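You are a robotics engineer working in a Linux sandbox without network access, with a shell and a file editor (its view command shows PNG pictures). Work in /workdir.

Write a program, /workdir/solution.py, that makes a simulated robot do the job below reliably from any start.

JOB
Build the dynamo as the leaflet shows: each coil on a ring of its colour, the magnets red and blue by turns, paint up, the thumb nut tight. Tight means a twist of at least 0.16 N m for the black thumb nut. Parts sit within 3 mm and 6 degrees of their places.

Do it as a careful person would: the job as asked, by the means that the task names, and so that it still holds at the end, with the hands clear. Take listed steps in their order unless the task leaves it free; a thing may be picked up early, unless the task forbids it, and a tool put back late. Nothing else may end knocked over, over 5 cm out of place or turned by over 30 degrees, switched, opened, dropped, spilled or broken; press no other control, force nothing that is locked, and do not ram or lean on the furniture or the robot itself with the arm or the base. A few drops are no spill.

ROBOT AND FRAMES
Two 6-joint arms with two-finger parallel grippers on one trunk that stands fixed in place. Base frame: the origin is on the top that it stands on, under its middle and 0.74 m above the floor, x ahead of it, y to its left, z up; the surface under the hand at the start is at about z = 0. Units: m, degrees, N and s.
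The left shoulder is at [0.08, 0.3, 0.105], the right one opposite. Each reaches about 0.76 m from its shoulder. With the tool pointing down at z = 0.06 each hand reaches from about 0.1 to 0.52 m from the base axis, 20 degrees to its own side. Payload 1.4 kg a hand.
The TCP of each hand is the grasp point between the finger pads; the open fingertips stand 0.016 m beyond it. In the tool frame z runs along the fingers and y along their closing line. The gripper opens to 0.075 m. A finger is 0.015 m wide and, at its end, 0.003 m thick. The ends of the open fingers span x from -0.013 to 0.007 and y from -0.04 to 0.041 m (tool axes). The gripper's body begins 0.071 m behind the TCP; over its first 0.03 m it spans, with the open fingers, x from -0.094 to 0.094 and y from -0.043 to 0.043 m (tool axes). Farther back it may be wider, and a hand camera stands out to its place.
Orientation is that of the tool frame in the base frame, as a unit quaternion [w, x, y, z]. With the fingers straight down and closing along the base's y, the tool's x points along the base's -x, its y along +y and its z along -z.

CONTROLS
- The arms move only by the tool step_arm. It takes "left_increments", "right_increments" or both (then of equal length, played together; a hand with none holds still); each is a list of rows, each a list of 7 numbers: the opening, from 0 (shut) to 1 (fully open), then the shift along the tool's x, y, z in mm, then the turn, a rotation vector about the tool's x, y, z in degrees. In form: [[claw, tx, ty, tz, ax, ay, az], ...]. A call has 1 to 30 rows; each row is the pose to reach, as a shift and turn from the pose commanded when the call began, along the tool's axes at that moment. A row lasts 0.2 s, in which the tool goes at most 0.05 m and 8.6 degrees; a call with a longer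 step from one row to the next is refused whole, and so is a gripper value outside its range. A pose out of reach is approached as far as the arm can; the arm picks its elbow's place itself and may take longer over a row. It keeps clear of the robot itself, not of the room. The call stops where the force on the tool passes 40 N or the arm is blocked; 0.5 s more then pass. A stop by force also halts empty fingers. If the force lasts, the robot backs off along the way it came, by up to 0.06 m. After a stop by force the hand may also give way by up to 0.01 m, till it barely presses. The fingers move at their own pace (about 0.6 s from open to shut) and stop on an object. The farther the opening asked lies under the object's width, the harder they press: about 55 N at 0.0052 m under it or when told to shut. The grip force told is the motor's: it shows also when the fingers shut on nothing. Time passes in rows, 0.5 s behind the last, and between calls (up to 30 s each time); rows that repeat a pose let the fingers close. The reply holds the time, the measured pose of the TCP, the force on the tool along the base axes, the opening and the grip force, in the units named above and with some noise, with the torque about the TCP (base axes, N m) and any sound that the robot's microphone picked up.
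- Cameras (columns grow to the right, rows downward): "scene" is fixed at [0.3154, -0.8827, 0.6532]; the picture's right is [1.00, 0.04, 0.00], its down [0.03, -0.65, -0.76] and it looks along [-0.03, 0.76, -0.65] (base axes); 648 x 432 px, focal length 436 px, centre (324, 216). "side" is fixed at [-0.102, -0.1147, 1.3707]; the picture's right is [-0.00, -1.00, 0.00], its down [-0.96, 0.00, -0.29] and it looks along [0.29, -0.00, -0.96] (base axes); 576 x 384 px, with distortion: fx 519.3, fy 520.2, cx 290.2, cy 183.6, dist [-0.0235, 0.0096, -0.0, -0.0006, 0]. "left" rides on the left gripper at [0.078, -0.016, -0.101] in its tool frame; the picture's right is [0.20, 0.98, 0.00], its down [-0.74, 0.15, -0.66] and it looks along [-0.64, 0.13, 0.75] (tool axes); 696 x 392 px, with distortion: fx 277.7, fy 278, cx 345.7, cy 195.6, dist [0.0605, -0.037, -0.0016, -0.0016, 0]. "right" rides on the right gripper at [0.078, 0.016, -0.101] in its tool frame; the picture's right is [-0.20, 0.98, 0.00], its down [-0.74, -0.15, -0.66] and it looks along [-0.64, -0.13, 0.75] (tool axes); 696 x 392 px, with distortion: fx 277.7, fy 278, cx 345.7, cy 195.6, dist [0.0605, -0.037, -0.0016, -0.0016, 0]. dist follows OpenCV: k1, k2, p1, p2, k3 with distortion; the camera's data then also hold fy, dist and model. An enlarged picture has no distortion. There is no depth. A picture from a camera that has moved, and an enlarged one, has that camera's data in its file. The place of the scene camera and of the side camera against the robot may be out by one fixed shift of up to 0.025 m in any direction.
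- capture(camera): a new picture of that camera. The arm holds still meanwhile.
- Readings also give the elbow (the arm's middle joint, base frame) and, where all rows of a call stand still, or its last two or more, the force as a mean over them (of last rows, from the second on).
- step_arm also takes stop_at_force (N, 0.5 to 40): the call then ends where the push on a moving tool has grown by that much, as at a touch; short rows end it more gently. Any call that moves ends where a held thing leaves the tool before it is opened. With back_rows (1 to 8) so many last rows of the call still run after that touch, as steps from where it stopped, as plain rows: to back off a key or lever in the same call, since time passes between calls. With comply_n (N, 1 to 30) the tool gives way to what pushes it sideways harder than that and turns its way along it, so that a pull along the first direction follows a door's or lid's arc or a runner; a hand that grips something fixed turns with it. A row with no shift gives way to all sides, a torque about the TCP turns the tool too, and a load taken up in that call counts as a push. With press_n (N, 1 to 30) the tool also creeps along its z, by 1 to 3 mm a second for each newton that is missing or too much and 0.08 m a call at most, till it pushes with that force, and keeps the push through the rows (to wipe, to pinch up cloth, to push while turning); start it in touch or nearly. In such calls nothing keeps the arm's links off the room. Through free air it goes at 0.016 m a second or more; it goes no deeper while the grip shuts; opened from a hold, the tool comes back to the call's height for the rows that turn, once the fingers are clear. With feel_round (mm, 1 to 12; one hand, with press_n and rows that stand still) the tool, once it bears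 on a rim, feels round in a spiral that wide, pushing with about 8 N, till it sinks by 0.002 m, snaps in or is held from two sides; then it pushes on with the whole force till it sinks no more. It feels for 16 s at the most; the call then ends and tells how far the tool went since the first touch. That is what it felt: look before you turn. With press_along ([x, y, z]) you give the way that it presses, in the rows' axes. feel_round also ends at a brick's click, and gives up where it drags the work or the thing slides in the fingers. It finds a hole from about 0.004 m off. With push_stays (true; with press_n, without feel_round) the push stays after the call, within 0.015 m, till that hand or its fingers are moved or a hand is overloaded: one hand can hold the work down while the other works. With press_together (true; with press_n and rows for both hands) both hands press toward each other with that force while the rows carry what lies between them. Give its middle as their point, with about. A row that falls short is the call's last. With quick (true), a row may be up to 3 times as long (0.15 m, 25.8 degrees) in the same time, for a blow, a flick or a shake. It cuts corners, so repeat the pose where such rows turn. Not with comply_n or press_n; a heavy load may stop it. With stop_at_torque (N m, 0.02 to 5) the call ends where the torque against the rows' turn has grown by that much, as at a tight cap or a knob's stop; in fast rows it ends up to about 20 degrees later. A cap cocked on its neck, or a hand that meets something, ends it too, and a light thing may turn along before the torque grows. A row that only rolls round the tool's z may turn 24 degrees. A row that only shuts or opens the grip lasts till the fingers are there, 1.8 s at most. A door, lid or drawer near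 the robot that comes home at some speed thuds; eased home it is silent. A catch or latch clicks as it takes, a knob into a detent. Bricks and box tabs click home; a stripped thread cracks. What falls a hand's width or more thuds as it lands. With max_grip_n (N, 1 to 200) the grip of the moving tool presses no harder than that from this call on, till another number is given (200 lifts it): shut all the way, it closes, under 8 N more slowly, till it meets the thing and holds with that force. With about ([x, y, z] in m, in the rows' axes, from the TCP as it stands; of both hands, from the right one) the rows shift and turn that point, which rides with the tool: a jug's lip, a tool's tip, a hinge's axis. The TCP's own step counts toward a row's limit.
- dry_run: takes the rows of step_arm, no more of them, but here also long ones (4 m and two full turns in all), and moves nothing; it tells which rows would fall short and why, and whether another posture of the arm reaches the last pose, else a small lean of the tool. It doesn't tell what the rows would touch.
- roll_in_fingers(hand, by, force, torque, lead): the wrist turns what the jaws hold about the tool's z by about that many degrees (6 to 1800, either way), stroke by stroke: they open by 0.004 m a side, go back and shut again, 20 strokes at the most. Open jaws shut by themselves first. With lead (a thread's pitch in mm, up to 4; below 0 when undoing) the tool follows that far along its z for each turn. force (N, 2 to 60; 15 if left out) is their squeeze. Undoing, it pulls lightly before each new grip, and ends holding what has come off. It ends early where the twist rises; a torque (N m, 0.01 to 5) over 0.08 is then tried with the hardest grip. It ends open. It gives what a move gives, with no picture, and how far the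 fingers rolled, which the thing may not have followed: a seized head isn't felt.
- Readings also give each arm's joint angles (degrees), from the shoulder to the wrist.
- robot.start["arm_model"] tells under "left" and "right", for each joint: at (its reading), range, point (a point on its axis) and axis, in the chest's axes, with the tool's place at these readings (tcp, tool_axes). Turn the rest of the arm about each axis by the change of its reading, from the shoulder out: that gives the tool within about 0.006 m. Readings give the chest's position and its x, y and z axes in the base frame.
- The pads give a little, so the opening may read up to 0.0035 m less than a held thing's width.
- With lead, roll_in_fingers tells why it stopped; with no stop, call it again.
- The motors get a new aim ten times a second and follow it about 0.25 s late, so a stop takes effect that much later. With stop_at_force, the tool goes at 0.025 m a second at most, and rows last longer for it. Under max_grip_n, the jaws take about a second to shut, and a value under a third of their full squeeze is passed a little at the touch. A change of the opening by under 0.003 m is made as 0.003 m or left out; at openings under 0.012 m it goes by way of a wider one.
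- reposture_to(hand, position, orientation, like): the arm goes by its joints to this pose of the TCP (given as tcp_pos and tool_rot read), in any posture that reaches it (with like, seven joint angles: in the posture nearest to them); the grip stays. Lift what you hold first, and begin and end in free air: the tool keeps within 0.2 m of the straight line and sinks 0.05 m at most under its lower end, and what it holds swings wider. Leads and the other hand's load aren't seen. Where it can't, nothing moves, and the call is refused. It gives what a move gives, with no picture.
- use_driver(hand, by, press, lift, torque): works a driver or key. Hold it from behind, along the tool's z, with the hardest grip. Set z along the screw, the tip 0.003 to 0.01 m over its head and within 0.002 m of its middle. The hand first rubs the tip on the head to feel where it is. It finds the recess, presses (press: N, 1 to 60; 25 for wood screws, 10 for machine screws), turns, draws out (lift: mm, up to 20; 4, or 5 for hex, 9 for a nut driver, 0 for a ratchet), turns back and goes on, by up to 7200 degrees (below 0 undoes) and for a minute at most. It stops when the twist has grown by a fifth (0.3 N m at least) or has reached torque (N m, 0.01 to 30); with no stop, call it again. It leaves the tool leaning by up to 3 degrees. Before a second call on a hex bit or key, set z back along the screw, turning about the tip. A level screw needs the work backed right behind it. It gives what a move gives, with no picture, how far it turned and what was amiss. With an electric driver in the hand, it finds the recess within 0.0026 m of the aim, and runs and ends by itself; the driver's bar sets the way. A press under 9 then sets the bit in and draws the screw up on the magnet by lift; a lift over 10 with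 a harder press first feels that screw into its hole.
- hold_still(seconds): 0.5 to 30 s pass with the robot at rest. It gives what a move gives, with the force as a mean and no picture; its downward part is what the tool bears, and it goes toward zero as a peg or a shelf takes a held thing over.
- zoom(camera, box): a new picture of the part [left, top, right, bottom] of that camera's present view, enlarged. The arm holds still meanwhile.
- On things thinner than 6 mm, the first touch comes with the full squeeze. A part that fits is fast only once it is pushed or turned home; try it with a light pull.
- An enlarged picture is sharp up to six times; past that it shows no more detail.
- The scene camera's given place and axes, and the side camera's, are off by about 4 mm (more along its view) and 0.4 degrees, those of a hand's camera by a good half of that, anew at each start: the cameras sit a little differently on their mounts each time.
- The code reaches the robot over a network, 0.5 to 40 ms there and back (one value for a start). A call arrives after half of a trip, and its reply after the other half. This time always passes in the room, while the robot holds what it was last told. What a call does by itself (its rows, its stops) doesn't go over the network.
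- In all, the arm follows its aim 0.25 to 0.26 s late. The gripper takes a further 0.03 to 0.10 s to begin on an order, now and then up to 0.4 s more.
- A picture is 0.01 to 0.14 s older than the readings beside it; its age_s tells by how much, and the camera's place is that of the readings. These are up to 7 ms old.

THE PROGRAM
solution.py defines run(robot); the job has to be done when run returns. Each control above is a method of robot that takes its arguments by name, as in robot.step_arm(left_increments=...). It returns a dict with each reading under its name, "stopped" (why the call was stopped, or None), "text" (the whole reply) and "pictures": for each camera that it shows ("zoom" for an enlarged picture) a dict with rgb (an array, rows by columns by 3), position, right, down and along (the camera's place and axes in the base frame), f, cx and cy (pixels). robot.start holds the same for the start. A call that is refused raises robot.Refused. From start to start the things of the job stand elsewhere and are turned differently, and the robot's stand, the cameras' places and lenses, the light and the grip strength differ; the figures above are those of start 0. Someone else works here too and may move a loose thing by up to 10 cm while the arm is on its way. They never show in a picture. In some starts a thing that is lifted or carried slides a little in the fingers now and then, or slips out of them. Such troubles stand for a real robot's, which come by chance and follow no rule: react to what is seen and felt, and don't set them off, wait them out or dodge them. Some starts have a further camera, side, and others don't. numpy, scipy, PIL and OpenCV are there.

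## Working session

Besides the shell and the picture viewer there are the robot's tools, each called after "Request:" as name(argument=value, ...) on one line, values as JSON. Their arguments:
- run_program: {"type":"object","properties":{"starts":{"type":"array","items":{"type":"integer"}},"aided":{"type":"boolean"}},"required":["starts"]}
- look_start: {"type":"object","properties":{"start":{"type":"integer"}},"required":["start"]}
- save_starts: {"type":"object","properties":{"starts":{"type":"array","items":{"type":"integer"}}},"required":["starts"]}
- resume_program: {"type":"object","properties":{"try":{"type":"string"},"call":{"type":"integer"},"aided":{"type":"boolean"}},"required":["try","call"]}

Start 0 reads:
clock: 0.0
left_tcp_pos: [0.3986, 0.2972, 0.1365]
left_tool_rot: [0.002, -0.002, 1.0, -0.003]
left_ft_force: [-1.0, 0.2, -0.8]
left_wrist_torque: [0.03, 0.01, 0.01]
left_grip_width: 0.0749
left_grasp_force: 0.2
left_joint angles: [0.2, 25.0, 0.0, 71.3, 83.5, 89.6, 0.5]
left_elbow: [0.1919, 0.2991, 0.3441]
right_tcp_pos: [0.3984, -0.2971, 0.1313]
right_tool_rot: [0.002, 0.001, 1.0, 0.003]
right_ft_force: [0.1, 0.5, -0.5]
right_wrist_torque: [0.0, -0.03, 0.03]
right_grip_width: 0.0749
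right_grasp_force: 0.0
right_joint angles: [0.3, 24.7, 0.0, 72.9, 82.1, 89.7, 0.4]
right_elbow: [0.19, -0.299, 0.3451]
chest position: [0.0001, -0.0001, 0.1049]
chest axes: [[1.0, 0.0, 0.0], [0.0, 1.0, 0.0], [0.0, 0.0, 1.0]]
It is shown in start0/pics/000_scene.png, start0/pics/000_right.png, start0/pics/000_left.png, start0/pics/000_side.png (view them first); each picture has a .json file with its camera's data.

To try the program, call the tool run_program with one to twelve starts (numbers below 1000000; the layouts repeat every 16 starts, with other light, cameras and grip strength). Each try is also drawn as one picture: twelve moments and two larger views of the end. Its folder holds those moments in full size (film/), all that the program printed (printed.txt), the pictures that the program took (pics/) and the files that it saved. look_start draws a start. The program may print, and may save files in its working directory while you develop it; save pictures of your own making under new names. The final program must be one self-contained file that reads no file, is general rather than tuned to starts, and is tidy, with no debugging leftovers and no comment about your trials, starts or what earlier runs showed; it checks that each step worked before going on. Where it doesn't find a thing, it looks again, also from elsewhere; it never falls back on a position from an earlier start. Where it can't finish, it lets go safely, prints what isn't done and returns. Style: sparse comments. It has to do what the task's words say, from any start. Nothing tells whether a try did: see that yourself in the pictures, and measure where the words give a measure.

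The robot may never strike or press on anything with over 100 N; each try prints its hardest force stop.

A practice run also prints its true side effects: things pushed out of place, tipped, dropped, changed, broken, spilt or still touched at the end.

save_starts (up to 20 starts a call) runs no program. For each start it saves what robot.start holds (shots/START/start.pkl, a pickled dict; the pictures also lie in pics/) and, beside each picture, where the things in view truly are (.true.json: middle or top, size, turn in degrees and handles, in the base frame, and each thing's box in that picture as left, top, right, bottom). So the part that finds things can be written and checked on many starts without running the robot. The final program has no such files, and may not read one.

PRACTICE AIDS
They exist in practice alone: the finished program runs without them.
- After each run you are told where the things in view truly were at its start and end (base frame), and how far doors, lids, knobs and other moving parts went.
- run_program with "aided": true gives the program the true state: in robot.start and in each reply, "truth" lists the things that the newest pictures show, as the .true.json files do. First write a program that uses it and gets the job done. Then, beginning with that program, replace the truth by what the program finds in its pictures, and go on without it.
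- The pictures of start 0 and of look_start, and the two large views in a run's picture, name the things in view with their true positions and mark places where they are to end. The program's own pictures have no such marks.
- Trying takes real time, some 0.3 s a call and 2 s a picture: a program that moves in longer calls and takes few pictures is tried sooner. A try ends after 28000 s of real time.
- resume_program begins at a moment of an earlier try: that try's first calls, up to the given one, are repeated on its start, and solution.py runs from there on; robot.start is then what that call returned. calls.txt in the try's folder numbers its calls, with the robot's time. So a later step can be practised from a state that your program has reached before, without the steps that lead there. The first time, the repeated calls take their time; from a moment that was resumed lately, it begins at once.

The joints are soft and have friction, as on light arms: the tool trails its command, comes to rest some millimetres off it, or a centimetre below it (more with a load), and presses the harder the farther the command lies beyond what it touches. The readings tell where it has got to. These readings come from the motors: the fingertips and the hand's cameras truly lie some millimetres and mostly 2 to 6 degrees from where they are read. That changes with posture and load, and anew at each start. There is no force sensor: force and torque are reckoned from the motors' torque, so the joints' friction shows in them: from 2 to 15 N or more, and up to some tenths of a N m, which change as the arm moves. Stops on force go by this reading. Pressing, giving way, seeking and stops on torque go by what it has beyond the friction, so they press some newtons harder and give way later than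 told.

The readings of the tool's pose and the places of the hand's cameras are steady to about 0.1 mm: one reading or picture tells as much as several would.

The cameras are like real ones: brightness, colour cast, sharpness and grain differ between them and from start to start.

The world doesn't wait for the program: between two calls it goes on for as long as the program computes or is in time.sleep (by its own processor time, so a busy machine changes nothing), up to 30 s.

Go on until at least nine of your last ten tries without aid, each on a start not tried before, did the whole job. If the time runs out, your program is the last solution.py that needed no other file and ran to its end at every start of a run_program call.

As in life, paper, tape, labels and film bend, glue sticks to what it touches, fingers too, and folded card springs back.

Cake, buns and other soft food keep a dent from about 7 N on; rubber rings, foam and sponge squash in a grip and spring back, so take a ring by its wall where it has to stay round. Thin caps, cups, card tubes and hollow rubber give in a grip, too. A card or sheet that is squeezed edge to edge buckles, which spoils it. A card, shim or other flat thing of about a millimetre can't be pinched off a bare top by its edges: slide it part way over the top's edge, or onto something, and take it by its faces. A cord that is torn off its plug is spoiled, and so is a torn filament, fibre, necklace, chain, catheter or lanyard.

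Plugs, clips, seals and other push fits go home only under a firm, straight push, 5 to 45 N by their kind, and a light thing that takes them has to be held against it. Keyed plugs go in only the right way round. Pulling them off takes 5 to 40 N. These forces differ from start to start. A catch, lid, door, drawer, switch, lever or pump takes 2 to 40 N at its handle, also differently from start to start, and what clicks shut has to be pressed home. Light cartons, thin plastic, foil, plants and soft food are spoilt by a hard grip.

```bash
cd /workdir; ls -laR . | head -50; cat start0/pics/*.json; nproc; free -g; python3 -V
```

```text
.:
total 16
drwxr-xr-x  4 agent agent 4096 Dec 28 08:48 .
drwxr-xr-x 22 root  root  4096 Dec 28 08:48 ..
drwxr-xr-x  2 agent agent 4096 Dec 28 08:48 pics
drwxr-xr-x  3 agent agent 4096 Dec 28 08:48 start0

./pics:
total 8
drwxr-xr-x 2 agent agent 4096 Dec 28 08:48 .
drwxr-xr-x 4 agent agent 4096 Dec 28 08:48 ..

./start0:
total 12
drwxr-xr-x 3 agent agent 4096 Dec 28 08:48 .
drwxr-xr-x 4 agent agent 4096 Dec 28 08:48 ..
drwxr-xr-x 2 agent agent 4096 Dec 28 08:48 pics

./start0/pics:
total 1504
drwxr-xr-x 2 agent agent   4096 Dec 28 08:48 .
drwxr-xr-x 3 agent agent   4096 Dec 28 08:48 ..
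-rw-r--r-- 1 agent agent    277 Jan  1  1970 000_left.json
-rw-r--r-- 1 agent agent 320462 Jan  1  1970 000_left.png
-rw-r--r-- 1 agent agent    277 Jan  1  1970 000_right.json
-rw-r--r-- 1 agent agent 393942 Jan  1  1970 000_right.png
-rw-r--r-- 1 agent agent    196 Jan  1  1970 000_scene.json
-rw-r--r-- 1 agent agent 419598 Jan  1  1970 000_scene.png
-rw-r--r-- 1 agent agent    274 Jan  1  1970 000_side.json
-rw-r--r-- 1 agent agent 370737 Jan  1  1970 000_side.png
{"position": [0.3198, 0.2813, 0.2369], "right": [-0.2048, 0.9788, -0.007], "down": [0.7357, 0.1586, 0.6585], "along": [0.6456, 0.1298, -0.7526], "f": 277.7, "cx": 345.7, "cy": 195.6, "fy": 278.0, "dist": [0.0605, -0.037, -0.0016, -0.0016, 0], "model": "radial", "age_s": 0.076}{"position": [0.3194, -0.2809, 0.2313], "right": [0.2064, 0.9785, 0.0056], "down": [0.7343, -0.1587, 0.66], "along": [0.6466, -0.1321, -0.7512], "f": 277.7, "cx": 345.7, "cy": 195.6, "fy": 278.0, "dist": [0.0605, -0.037, -0.0016, -0.0016, 0], "model": "radial", "age_s": 0.074}{"position": [0.3154, -0.8827, 0.6532], "right": [0.9991, 0.0428, 0.0], "down": [0.028, -0.6543, -0.7557], "along": [-0.0323, 0.755, -0.6549], "f": 436.4, "cx": 324.0, "cy": 216.0, "age_s": 0.084}{"position": [-0.102, -0.1147, 1.3707], "right": [-0.0038, -1.0, 0.0], "down": [-0.9573, 0.0036, -0.2891], "along": [0.2891, -0.0011, -0.9573], "f": 519.3, "cx": 290.2, "cy": 183.6, "fy": 520.2, "dist": [-0.0235, 0.0096, -0.0, -0.0006, 0], "model": "radial", "age_s": 0.078}2
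               total        used        free      shared  buff/cache   available
Mem:               3           0           3           0           0           3
Swap:              0           0           0
Python 3.13.15
```

View /workdir/start0/pics/000_scene.png

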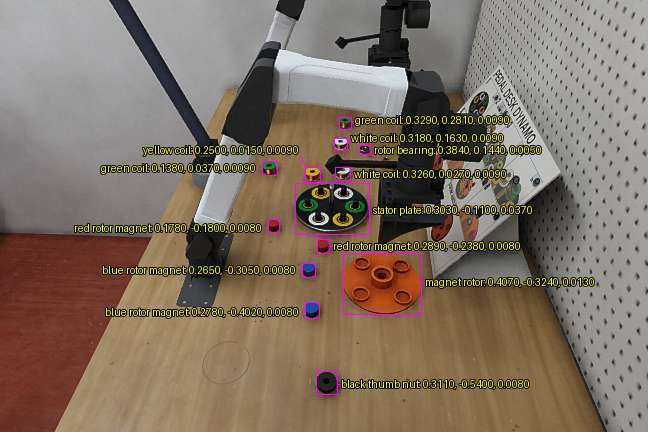

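View /workdir/start0/pics/000_right.png

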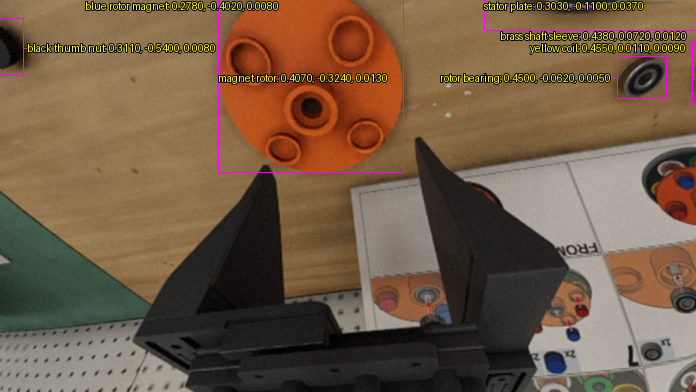

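View /workdir/start0/pics/000_left.png

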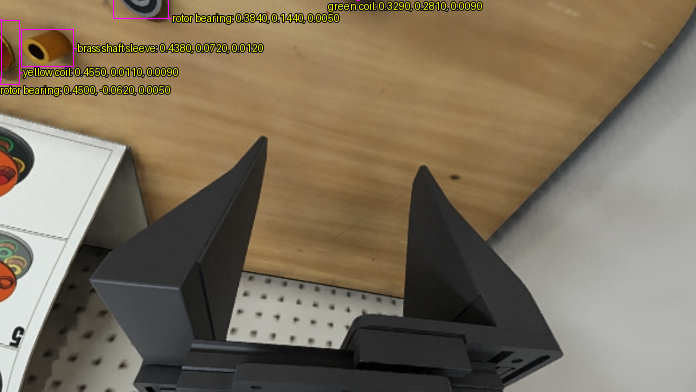

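View /workdir/start0/pics/000_side.png

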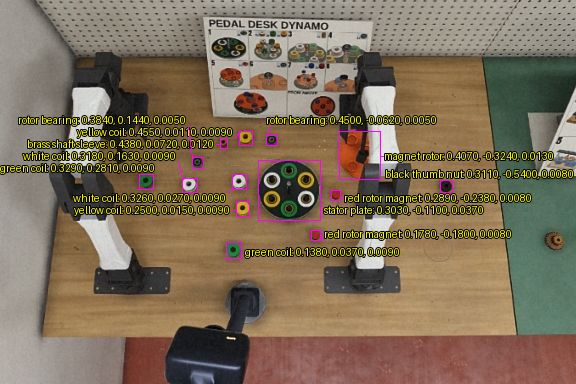

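Request:
save_starts(starts=[0,1,2,3,4,5,6,7,8,9,10,11,12,13,14,15])

```text
shots/0: start.pkl, pics/000_scene.true.json, pics/000_right.true.json, pics/000_left.true.json, pics/000_side.true.json
shots/1: start.pkl, pics/000_scene.true.json, pics/000_right.true.json, pics/000_left.true.json, pics/000_side.true.json
shots/2: start.pkl, pics/000_scene.true.json, pics/000_right.true.json, pics/000_left.true.json, pics/000_side.true.json
shots/3: start.pkl, pics/000_scene.true.json, pics/000_right.true.json, pics/000_left.true.json, pics/000_side.true.json
shots/4: start.pkl, pics/000_scene.true.json, pics/000_right.true.json, pics/000_left.true.json, pics/000_side.true.json
shots/5: start.pkl, pics/000_scene.true.json, pics/000_right.true.json, pics/000_left.true.json, pics/000_side.true.json
shots/6: start.pkl, pics/000_scene.true.json, pics/000_right.true.json, pics/000_left.true.json, pics/000_side.true.json
shots/7: start.pkl, pics/000_scene.true.json, pics/000_right.true.json, pics/000_left.true.json, pics/000_side.true.json
shots/8: start.pkl, pics/000_scene.true.json, pics/000_right.true.json, pics/000_left.true.json, pics/000_side.true.json
shots/9: start.pkl, pics/000_scene.true.json, pics/000_right.true.json, pics/000_left.true.json, pics/000_side.true.json
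shots/10: start.pkl, pics/000_scene.true.json, pics/000_right.true.json, pics/000_left.true.json, pics/000_side.true.json
shots/11: start.pkl, pics/000_scene.true.json, pics/000_right.true.json, pics/000_left.true.json, pics/000_side.true.json
shots/12: start.pkl, pics/000_scene.true.json, pics/000_right.true.json, pics/000_left.true.json, pics/000_side.true.json
shots/13: start.pkl, pics/000_scene.true.json, pics/000_right.true.json, pics/000_left.true.json, pics/000_side.true.json
shots/14: start.pkl, pics/000_scene.true.json, pics/000_right.true.json, pics/000_left.true.json, pics/000_side.true.json
shots/15: start.pkl, pics/000_scene.true.json, pics/000_right.true.json, pics/000_left.true.json, pics/000_side.true.json
```

```bash
cd /workdir; cat > solution.py <<'EOF'
import numpy as np
from PIL import Image
def run(robot):
    print({k:v for k,v in robot.start.items() if k not in('pictures',)})
    r=robot.zoom(camera='side',box=[195,10,385,125])
    print(r['text'])
    for i,b in enumerate([[200,25,290,90],[285,25,375,90],[205,55,295,120],[285,55,375,120],[250,150,330,225]]):
        r=robot.zoom(camera='side',box=b)
    r=robot.zoom(camera='scene',box=[285,170,385,240])
    r=robot.zoom(camera='scene',box=[330,245,430,320])
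    r=robot.zoom(camera='scene',box=[290,350,360,410])
    r=robot.zoom(camera='scene',box=[250,110,390,200])
    r=robot.zoom(camera='scene',box=[260,210,350,330])
    print({k:(v if k!='rgb' else v.shape) for k,v in r['pictures']['zoom'].items()})
EOF
```

```text
(no output)
```

Request:
run_program(starts=[0], aided=true)

```text
start 0: the program ran to its end; ended at 0 s after 11 calls; force stops 0; side effects: none; picture: runs/002_start0/film.png
truly, at the start (base frame, m): yellow coil middle [0.455, 0.011, 0.009], turned -109.0 degrees; green coil middle [0.138, 0.037, 0.009], turned -83.0 degrees; white coil middle [0.326, 0.027, 0.009], turned -138.0 degrees; yellow coil middle [0.25, 0.015, 0.009], turned -117.0 degrees; green coil middle [0.329, 0.281, 0.009], turned 31.0 degrees; white coil middle [0.318, 0.163, 0.009], turned -109.0 degrees; brass shaft sleeve middle [0.438, 0.072, 0.012], turned 59.0 degrees; rotor bearing middle [0.45, -0.062, 0.005], turned 171.0 degrees; magnet rotor middle [0.407, -0.324, 0.013], turned -93.0 degrees; rotor bearing middle [0.384, 0.144, 0.005], turned 4.0 degrees; red rotor magnet middle [0.289, -0.238, 0.008], turned -66.0 degrees; blue rotor magnet middle [0.265, -0.305, 0.008], turned -143.0 degrees; red rotor magnet middle [0.178, -0.18, 0.008], turned 11.0 degrees; blue rotor magnet middle [0.278, -0.402, 0.008], turned 86.0 degrees; black thumb nut middle [0.311, -0.54, 0.008], turned -101.0 degrees; stator plate middle [0.303, -0.11, 0.037], turned -90.0 degrees
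truly, at the end (base frame, m): yellow coil middle [0.455, 0.011, 0.009], turned -109.0 degrees; green coil middle [0.138, 0.037, 0.009], turned -83.0 degrees; white coil middle [0.326, 0.027, 0.009], turned -138.0 degrees; yellow coil middle [0.25, 0.015, 0.009], turned -117.0 degrees; green coil middle [0.329, 0.281, 0.009], turned 31.0 degrees; white coil middle [0.318, 0.163, 0.009], turned -109.0 degrees; brass shaft sleeve middle [0.438, 0.072, 0.012], turned 59.0 degrees; rotor bearing middle [0.45, -0.062, 0.005], turned 171.0 degrees; magnet rotor middle [0.407, -0.324, 0.013], turned -93.0 degrees; rotor bearing middle [0.384, 0.144, 0.005], turned 4.0 degrees; red rotor magnet middle [0.289, -0.238, 0.008], turned -66.0 degrees; blue rotor magnet middle [0.265, -0.305, 0.008], turned -143.0 degrees; red rotor magnet middle [0.178, -0.18, 0.008], turned 11.0 degrees; blue rotor magnet middle [0.278, -0.402, 0.008], turned 86.0 degrees; black thumb nut middle [0.311, -0.54, 0.008], turned -101.0 degrees; stator plate middle [0.303, -0.11, 0.037], turned -90.0 degrees
6], 'yaw': -66.0, 'tilt': 0, 'foot_top_z': [0.0, 0.016]}, {'name': 'blue rotor magnet', 'centre': [0.265, -0.305, 0.008], 'size': [0.025, 0.025, 0.016], 'yaw': -143.0, 'tilt': 0, 'foot_top_z': [0.0, 0.016]}, {'name': 'red rotor magnet', 'centre': [0.178, -0.18, 0.008], 'size': [0.025, 0.025, 0.016], 'yaw': 11.0, 'tilt': 0, 'foot_top_z': [0.0, 0.016]}, {'name': 'blue rotor magnet', 'centre': [0.278, -0.402, 0.008], 'size': [0.025, 0.025, 0.016], 'yaw': 86.0, 'tilt': 0, 'foot_top_z': [0.0, 0.016]}, {'name': 'black thumb nut', 'centre': [0.311, -0.54, 0.008], 'size': [0.032, 0.032, 0.015], 'yaw': -101.0, 'tilt': 0, 'foot_top_z': [0.0, 0.015]}, {'name': 'stator plate', 'centre': [0.303, -0.11, 0.037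], 'size': [0.17, 0.17, 0.073], 'yaw': -90.0, 'tilt': 0, 'foot_top_z': [0.0, 0.073]}], 'arm_model': {'left': {'at': [0.23, 25.02, 0.0, 71.29, 83.49, 89.64, 0.48], 'range': [[-148.0, 173.0], [-88.0, 118.0], [0.0, 0.0], [2.0, 175.0], [-88.0, 88.0], [2.0, 178.0], [-118.0, 118.0]], 'point': [[0.06, 0.3, -0.0409], [0.08, 0.2999, 0.0], [0.08, 0.2999, 0.0], [0.1917, 0.2994, 0.2393], [0.4418, 0.2984, 0.272], [0.4815, 0.2983, 0.1981], [0.4421, 0.2982, 0.1627]], 'axis': [[0.0, 0.0, -1.0], [0.0041, 1.0, 0.0], [0.0, 0.0, 0.0], [0.0041, 1.0, 0.0], [0.0041, 1.0, 0.0], [1.0, -0.0041, 0.0034], [-0.0033, 0.0063, 1.0]], 'slides': [False, False, False, False, False, False, False], 'tcp': [0.3986, 0.2972, 0.0315], 'tool_axes': [[-1.0, -0.0043, -0.0033], [-0.0042, 1.0, -0.0063], [0.0033, -0.0063, -1.0]]}, 'right': {'at': [0.3, 24.72, 0.0, 72.93, 82.07, 89.74, 0.39], 'range': [[-148.0, 173.0], [-88.0, 118.0], [0.0, 0.0], [2.0, 175.0], [-88.0, 88.0], [2.0, 178.0], [-118.0, 118.0]], 'point': [[0.06, -0.3, -0.0409], [0.08, -0.2999, 0.0], [0.08, -0.2999, 0.0], [0.1904, -0.2993, 0.2399], [0.4412, -0.298, 0.2667], [0.4811, -0.2978, 0.1929], [0.4417, -0.2978, 0.1574]], 'axis': [[0.0, 0.0, 1.0], [-0.0053, 1.0, 0.0], [0.0, 0.0, 0.0], [-0.0053, 1.0, 0.0], [-0.0053, 1.0, 0.0], [-1.0, -0.0053, -0.005], [0.005, 0.0046, -1.0]], 'slides': [False, False, False, False, False, False, False], 'tcp': [0.3984, -0.2972, 0.0262], 'tool_axes': [[-1.0, 0.0015, -0.005], [0.0014, 1.0, 0.0046], [0.005, 0.0046, -1.0]]}}}
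3.02 times; it has an f, cx and cy of its own
{'position': array([ 0.3154, -0.8827,  0.6532]), 'right': array([0.9991, 0.0428, 0.    ]), 'down': array([ 0.028 , -0.6543, -0.7557]), 'along': array([-0.0323,  0.755 , -0.6549]), 'f': 1571.2, 'cx': 392.4, 'cy': 21.6, 'age_s': 0.1, 'rgb': (432, 648, 3)}
```

```bash
cd /workdir; ls -R runs/002_start0; cat runs/002_start0/printed.txt | cut -c1-6000; cat runs/002_start0/calls.txt; cat shots/0/pics/000_side.true.json; ls shots/*/pics | head -60
```

```text
runs/002_start0:
calls.txt
film
film.png
pics
printed.txt
solution.py

runs/002_start0/film:
00_0s.png
01_0s.png
02_0s.png
03_0s.png
04_0s.png
05_0s.png
06_0s.png
07_0s.png
08_0s.png
09_0s.png
10_0s.png
11_0s.png

runs/002_start0/pics:
000_left.json
000_left.png
000_right.json
000_right.png
000_scene.json
000_scene.png
000_side.json
000_side.png
001_zoom.json
001_zoom.png
002_zoom.json
002_zoom.png
003_zoom.json
003_zoom.png
004_zoom.json
004_zoom.png
005_zoom.json
005_zoom.png
006_zoom.json
006_zoom.png
007_zoom.json
007_zoom.png
008_zoom.json
008_zoom.png
009_zoom.json
009_zoom.png
010_zoom.json
010_zoom.png
011_zoom.json
011_zoom.png
{'stopped': None, 'text': 'clock: 0.0\nleft_tcp_pos: [0.3986, 0.2972, 0.1365]\nleft_tool_rot: [0.002, -0.002, 1.0, -0.003]\nleft_ft_force: [-1.0, 0.2, -0.8]\nleft_wrist_torque: [0.03, 0.01, 0.01]\nleft_grip_width: 0.0749\nleft_grasp_force: 0.2\nleft_joint angles: [0.2, 25.0, 0.0, 71.3, 83.5, 89.6, 0.5]\nleft_elbow: [0.1919, 0.2991, 0.3441]\nright_tcp_pos: [0.3984, -0.2971, 0.1313]\nright_tool_rot: [0.002, 0.001, 1.0, 0.003]\nright_ft_force: [0.1, 0.5, -0.5]\nright_wrist_torque: [0.0, -0.03, 0.03]\nright_grip_width: 0.0749\nright_grasp_force: 0.0\nright_joint angles: [0.3, 24.7, 0.0, 72.9, 82.1, 89.7, 0.4]\nright_elbow: [0.19, -0.299, 0.3451]\nchest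 position: [0.0001, -0.0001, 0.1049]\nchest axes: [[1.0, 0.0, 0.0], [0.0, 1.0, 0.0], [0.0, 0.0, 1.0]]', 'clock': 0.0, 'left_tcp_pos': [0.3986, 0.2972, 0.1365], 'left_tool_rot': [0.002, -0.002, 1.0, -0.003], 'left_ft_force': [-1.0, 0.2, -0.8], 'left_wrist_torque': [0.03, 0.01, 0.01], 'left_grip_width': 0.0749, 'left_grasp_force': 0.2, 'left_joint angles': [0.2, 25.0, 0.0, 71.3, 83.5, 89.6, 0.5], 'left_elbow': [0.1919, 0.2991, 0.3441], 'right_tcp_pos': [0.3984, -0.2971, 0.1313], 'right_tool_rot': [0.002, 0.001, 1.0, 0.003], 'right_ft_force': [0.1, 0.5, -0.5], 'right_wrist_torque': [0.0, -0.03, 0.03], 'right_grip_width': 0.0749, 'right_grasp_force': 0.0, 'right_joint angles': [0.3, 24.7, 0.0, 72.9, 82.1, 89.7, 0.4], 'right_elbow': [0.19, -0.299, 0.3451], 'chest position': [0.0001, -0.0001, 0.1049], 'chest axes': [[1.0, 0.0, 0.0], [0.0, 1.0, 0.0], [0.0, 0.0, 1.0]], 'truth': [{'name': 'yellow coil', 'centre': [0.455, 0.011, 0.009], 'size': [0.036, 0.036, 0.018], 'yaw': -109.0, 'tilt': 0, 'foot_top_z': [0.0, 0.018]}, {'name': 'green coil', 'centre': [0.138, 0.037, 0.009], 'size': [0.036, 0.036, 0.018], 'yaw': -83.0, 'tilt': 0, 'foot_top_z': [0.0, 0.018]}, {'name': 'white coil', 'centre': [0.326, 0.027, 0.009], 'size': [0.036, 0.036, 0.018], 'yaw': -138.0, 'tilt': 0, 'foot_top_z': [0.0, 0.018]}, {'name': 'yellow coil', 'centre': [0.25, 0.015, 0.009], 'size': [0.036, 0.036, 0.018], 'yaw': -117.0, 'tilt': 0, 'foot_top_z': [0.0, 0.018]}, {'name': 'green coil', 'centre': [0.329, 0.281, 0.009], 'size': [0.036, 0.036, 0.018], 'yaw': 31.0, 'tilt': 0, 'foot_top_z': [0.0, 0.018]}, {'name': 'white coil', 'centre': [0.318, 0.163, 0.009], 'size': [0.036, 0.036, 0.018], 'yaw': -109.0, 'tilt': 0, 'foot_top_z': [0.0, 0.018]}, {'name': 'brass shaft sleeve', 'centre': [0.438, 0.072, 0.012], 'size':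 [0.018, 0.018, 0.024], 'yaw': 59.0, 'tilt': 0, 'foot_top_z': [0.0, 0.024]}, {'name': 'rotor bearing', 'centre': [0.45, -0.062, 0.005], 'size': [0.03, 0.03, 0.009], 'yaw': 171.0, 'tilt': 0, 'foot_top_z': [0.0, 0.009]}, {'name': 'magnet rotor', 'centre': [0.407, -0.324, 0.013], 'size': [0.15, 0.15, 0.026], 'yaw': -93.0, 'tilt': 0, 'foot_top_z': [0.0, 0.026]}, {'name': 'rotor bearing', 'centre': [0.384, 0.144, 0.005], 'size': [0.03, 0.03, 0.009], 'yaw': 4.0, 'tilt': 0, 'foot_top_z': [0.0, 0.009]}, {'name': 'red rotor magnet', 'centre': [0.289, -0.238, 0.008], 'size': [0.025, 0.025, 0.016], 'yaw': -66.0, 'tilt': 0, 'foot_top_z': [0.0, 0.016]}, {'name': 'blue rotor magnet', 'centre': [0.265, -0.305, 0.008], 'size': [0.025, 0.025, 0.016], 'yaw': -143.0, 'tilt': 0, 'foot_top_z': [0.0, 0.016]}, {'name': 'red rotor magnet', 'centre': [0.178, -0.18, 0.008], 'size': [0.025, 0.025, 0.016], 'yaw': 11.0, 'tilt': 0, 'foot_top_z': [0.0, 0.016]}, {'name': 'blue rotor magnet', 'centre': [0.278, -0.402, 0.008], 'size': [0.025, 0.025, 0.016], 'yaw': 86.0, 'tilt': 0, 'foot_top_z': [0.0, 0.016]}, {'name': 'black thumb nut', 'centre': [0.311, -0.54, 0.008], 'size': [0.032, 0.032, 0.015], 'yaw': -101.0, 'tilt': 0, 'foot_top_z': [0.0, 0.015]}, {'name': 'stator plate', 'centre': [0.303, -0.11, 0.037], 'size': [0.17, 0.17, 0.073], 'yaw': -90.0, 'tilt': 0, 'foot_top_z': [0.0, 0.073]}], 'arm_model': {'left': {'at': [0.23, 25.02, 0.0, 71.29, 83.49, 89.64, 0.48], 'range': [[-148.0, 173.0], [-88.0, 118.0], [0.0, 0.0], [2.0, 175.0], [-88.0, 88.0], [2.0, 178.0], [-118.0, 118.0]], 'point': [[0.06, 0.3, -0.0409], [0.08, 0.2999, 0.0], [0.08, 0.2999, 0.0], [0.1917, 0.2994, 0.2393], [0.4418, 0.2984, 0.272], [0.4815, 0.2983, 0.1981], [0.4421, 0.2982, 0.1627]], 'axis': [[0.0, 0.0, -1.0], [0.0041, 1.0, 0.0], [0.0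, 0.0, 0.0], [0.0041, 1.0, 0.0], [0.0041, 1.0, 0.0], [1.0, -0.0041, 0.0034], [-0.0033, 0.0063, 1.0]], 'slides': [False, False, False, False, False, False, False], 'tcp': [0.3986, 0.2972, 0.0315], 'tool_axes': [[-1.0, -0.0043, -0.0033], [-0.0042, 1.0, -0.0063], [0.0033, -0.0063, -1.0]]}, 'right': {'at': [0.3, 24.72, 0.0, 72.93, 82.07, 89.74, 0.39], 'range': [[-148.0, 173.0], [-88.0, 118.0], [0.0, 0.0], [2.0, 175.0], [-88.0, 88.0], [2.0, 178.0], [-118.0, 118.0]], 'point': [[0.06, -0.3, -0.0409], [0.08, -0.2999, 0.0], [0.08, -0.2999, 0.0], [0.1904, -0.2993, 0.2399], [0.4412, -0.298, 0.2667], [0.4811, -0.2978, 0.1929], [0.4417, -0.2978, 0.1574]], 'axis': [[0.0, 0.0, 1.0], [-0.0053, 1.0, 0.0], [0.0, 0.0, 0.0], [-0.0053, 1.0, 0.0], [-0.0053, 1.0, 0.0], [-1.0, -0.0053, -0.005], [0.005, 0.0046, -1.0]], 'slides': [False, False, False, False, False, False, False], 'tcp': [0.3984, -0.2972, 0.0262], 'tool_axes': [[-1.0, 0.0015, -0.005], [0.0014, 1.0, 0.0046], [0.005, 0.0046, -1.0]]}}}
3.02 times; it has an f, cx and cy of its own
{'position': array([ 0.3154, -0.8827,  0.6532]), 'right': array([0.9991, 0.0428, 0.    ]), 'down': array([ 0.028 , -0.6543, -0.7557]), 'along': array([-0.0323,  0.755 , -0.6549]), 'f': 1571.2, 'cx': 392.4, 'cy': 21.6, 'age_s': 0.1, 'rgb': (432, 648, 3)}
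1 0.1 s zoom
2 0.1 s zoom
3 0.1 s zoom
4 0.2 s zoom
5 0.2 s zoom
6 0.2 s zoom
7 0.3 s zoom
8 0.3 s zoom
9 0.4 s zoom
10 0.4 s zoom
11 0.5 s zoom
{"time_s": 0.0, "things": [{"name": "yellow coil", "centre": [0.455, 0.011, 0.009], "size": [0.036, 0.036, 0.018], "yaw": -109.0, "tilt": 0, "foot_top_z": [0.0, 0.018], "box": [239, 131, 252, 145]}, {"name": "green coil", "centre": [0.138, 0.037, 0.009], "size": [0.036, 0.036, 0.018], "yaw": -83.0, "tilt": 0, "foot_top_z": [0.0, 0.018], "box": [226, 242, 241, 258]}, {"name": "white coil", "centre": [0.326, 0.027, 0.009], "size": [0.036, 0.036, 0.018], "yaw": -138.0, "tilt": 0, "foot_top_z": [0.0, 0.018], "box": [232, 174, 246, 189]}, {"name": "yellow coil", "centre": [0.25, 0.015, 0.009], "size": [0.036, 0.036, 0.018], "yaw": -117.0, "tilt": 0, "foot_top_z": [0.0, 0.018], "box": [236, 201, 249, 216]}, {"name": "green coil", "centre": [0.329, 0.281, 0.009], "size": [0.036, 0.036, 0.018], "yaw": 31.0, "tilt": 0, "foot_top_z": [0.0, 0.018], "box": [139, 174, 153, 189]}, {"name": "white coil", "centre": [0.318, 0.163, 0.009], "size": [0.036, 0.036, 0.018], "yaw": -109.0, "tilt": 0, "foot_top_z": [0.0, 0.018], "box": [182, 178, 197, 192]}, {"name": "brass shaft sleeve", "centre": [0.438, 0.072, 0.012], "size": [0.018, 0.018, 0.024], "yaw": 59.0, "tilt": 0, "foot_top_z": [0.0, 0.024], "box": [220, 138, 227, 148]}, {"name": "rotor bearing", "centre": [0.45, -0.062, 0.005], "size": [0.03, 0.03, 0.009], "yaw": 171.0, "tilt": 0, "foot_top_z": [0.0, 0.009], "box": [266, 135, 277, 145]}, {"name": "magnet rotor", "centre": [0.407, -0.324, 0.013], "size": [0.15, 0.15, 0.026], "yaw": -93.0, "tilt": 0, "foot_top_z": [0.0, 0.026], "box": [339, 131, 380, 179]}, {"name": "rotor bearing", "centre": [0.384, 0.144, 0.005], "size": [0.03, 0.03, 0.009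], "yaw": 4.0, "tilt": 0, "foot_top_z": [0.0, 0.009], "box": [192, 157, 203, 168]}, {"name": "red rotor magnet", "centre": [0.289, -0.238, 0.008], "size": [0.025, 0.025, 0.016], "yaw": -66.0, "tilt": 0, "foot_top_z": [0.0, 0.016], "box": [331, 190, 340, 200]}, {"name": "blue rotor magnet", "centre": [0.265, -0.305, 0.008], "size": [0.025, 0.025, 0.016], "yaw": -143.0, "tilt": 0, "foot_top_z": [0.0, 0.016]}, {"name": "red rotor magnet", "centre": [0.178, -0.18, 0.008], "size": [0.025, 0.025, 0.016], "yaw": 11.0, "tilt": 0, "foot_top_z": [0.0, 0.016], "box": [311, 230, 320, 240]}, {"name": "blue rotor magnet", "centre": [0.278, -0.402, 0.008], "size": [0.025, 0.025, 0.016], "yaw": 86.0, "tilt": 0, "foot_top_z": [0.0, 0.016]}, {"name": "black thumb nut", "centre": [0.311, -0.54, 0.008], "size": [0.032, 0.032, 0.015], "yaw": -101.0, "tilt": 0, "foot_top_z": [0.0, 0.015], "box": [440, 180, 452, 192]}, {"name": "stator plate", "centre": [0.303, -0.11, 0.037], "size": [0.17, 0.17, 0.073], "yaw": -90.0, "tilt": 0, "foot_top_z": [0.0, 0.073], "box": [258, 160, 320, 220]}]}shots/0/pics:
000_left.json
000_left.png
000_left.true.json
000_right.json
000_right.png
000_right.true.json
000_scene.json
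000_scene.png
000_scene.true.json
000_side.json
000_side.png
000_side.true.json

shots/1/pics:
000_left.json
000_left.png
000_left.true.json
000_right.json
000_right.png
000_right.true.json
000_scene.json
000_scene.png
000_scene.true.json
000_side.json
000_side.png
000_side.true.json

shots/10/pics:
000_left.json
000_left.png
000_left.true.json
000_right.json
000_right.png
000_right.true.json
000_scene.json
000_scene.png
000_scene.true.json
000_side.json
000_side.png
000_side.true.json

shots/11/pics:
000_left.json
000_left.png
000_left.true.json
000_right.json
000_right.png
000_right.true.json
000_scene.json
000_scene.png
000_scene.true.json
000_side.json
000_side.png
000_side.true.json

shots/12/pics:
000_left.json
000_left.png
000_left.true.json
```

View /workdir/runs/002_start0/pics/001_zoom.png

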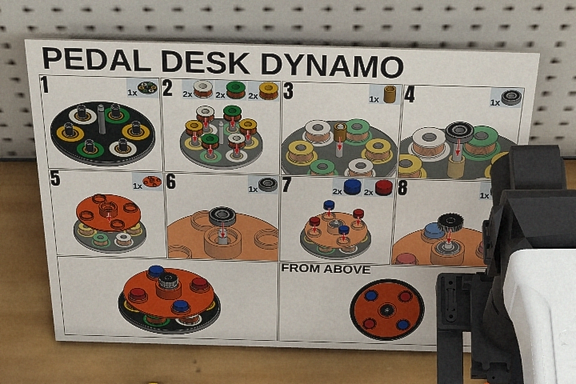

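```bash
cd /workdir; cat > mont.py <<'EOF'
import sys
from PIL import Image, ImageDraw
def mont(files,out,cols=2,scale=1.0,label=True):
    ims=[Image.open(f).convert('RGB') for f in files]
    ims=[im.resize((int(im.width*scale),int(im.height*scale)),Image.LANCZOS) for im in ims]
    w=max(i.width for i in ims);h=max(i.height for i in ims)
    rows=(len(ims)+cols-1)//cols
    M=Image.new('RGB',(w*cols,h*rows))
    for k,im in enumerate(ims):
        if label: ImageDraw.Draw(im).text((3,3),'/'.join(files[k].split('/')[-3:]),fill=(0,255,255))
        M.paste(im,((k%cols)*w,(k//cols)*h))
    M.save(out)
if __name__=='__main__':
    mont(sys.argv[4:],sys.argv[1],int(sys.argv[2]),float(sys.argv[3]))
EOF
mkdir -p v; python3 mont.py v/a.png 2 1.5 runs/002_start0/pics/00[2345]_zoom.png; python3 mont.py v/b.png 3 1 runs/002_start0/pics/00[6789]_zoom.png runs/002_start0/pics/01[01]_zoom.png
```

```text
(no output)
```

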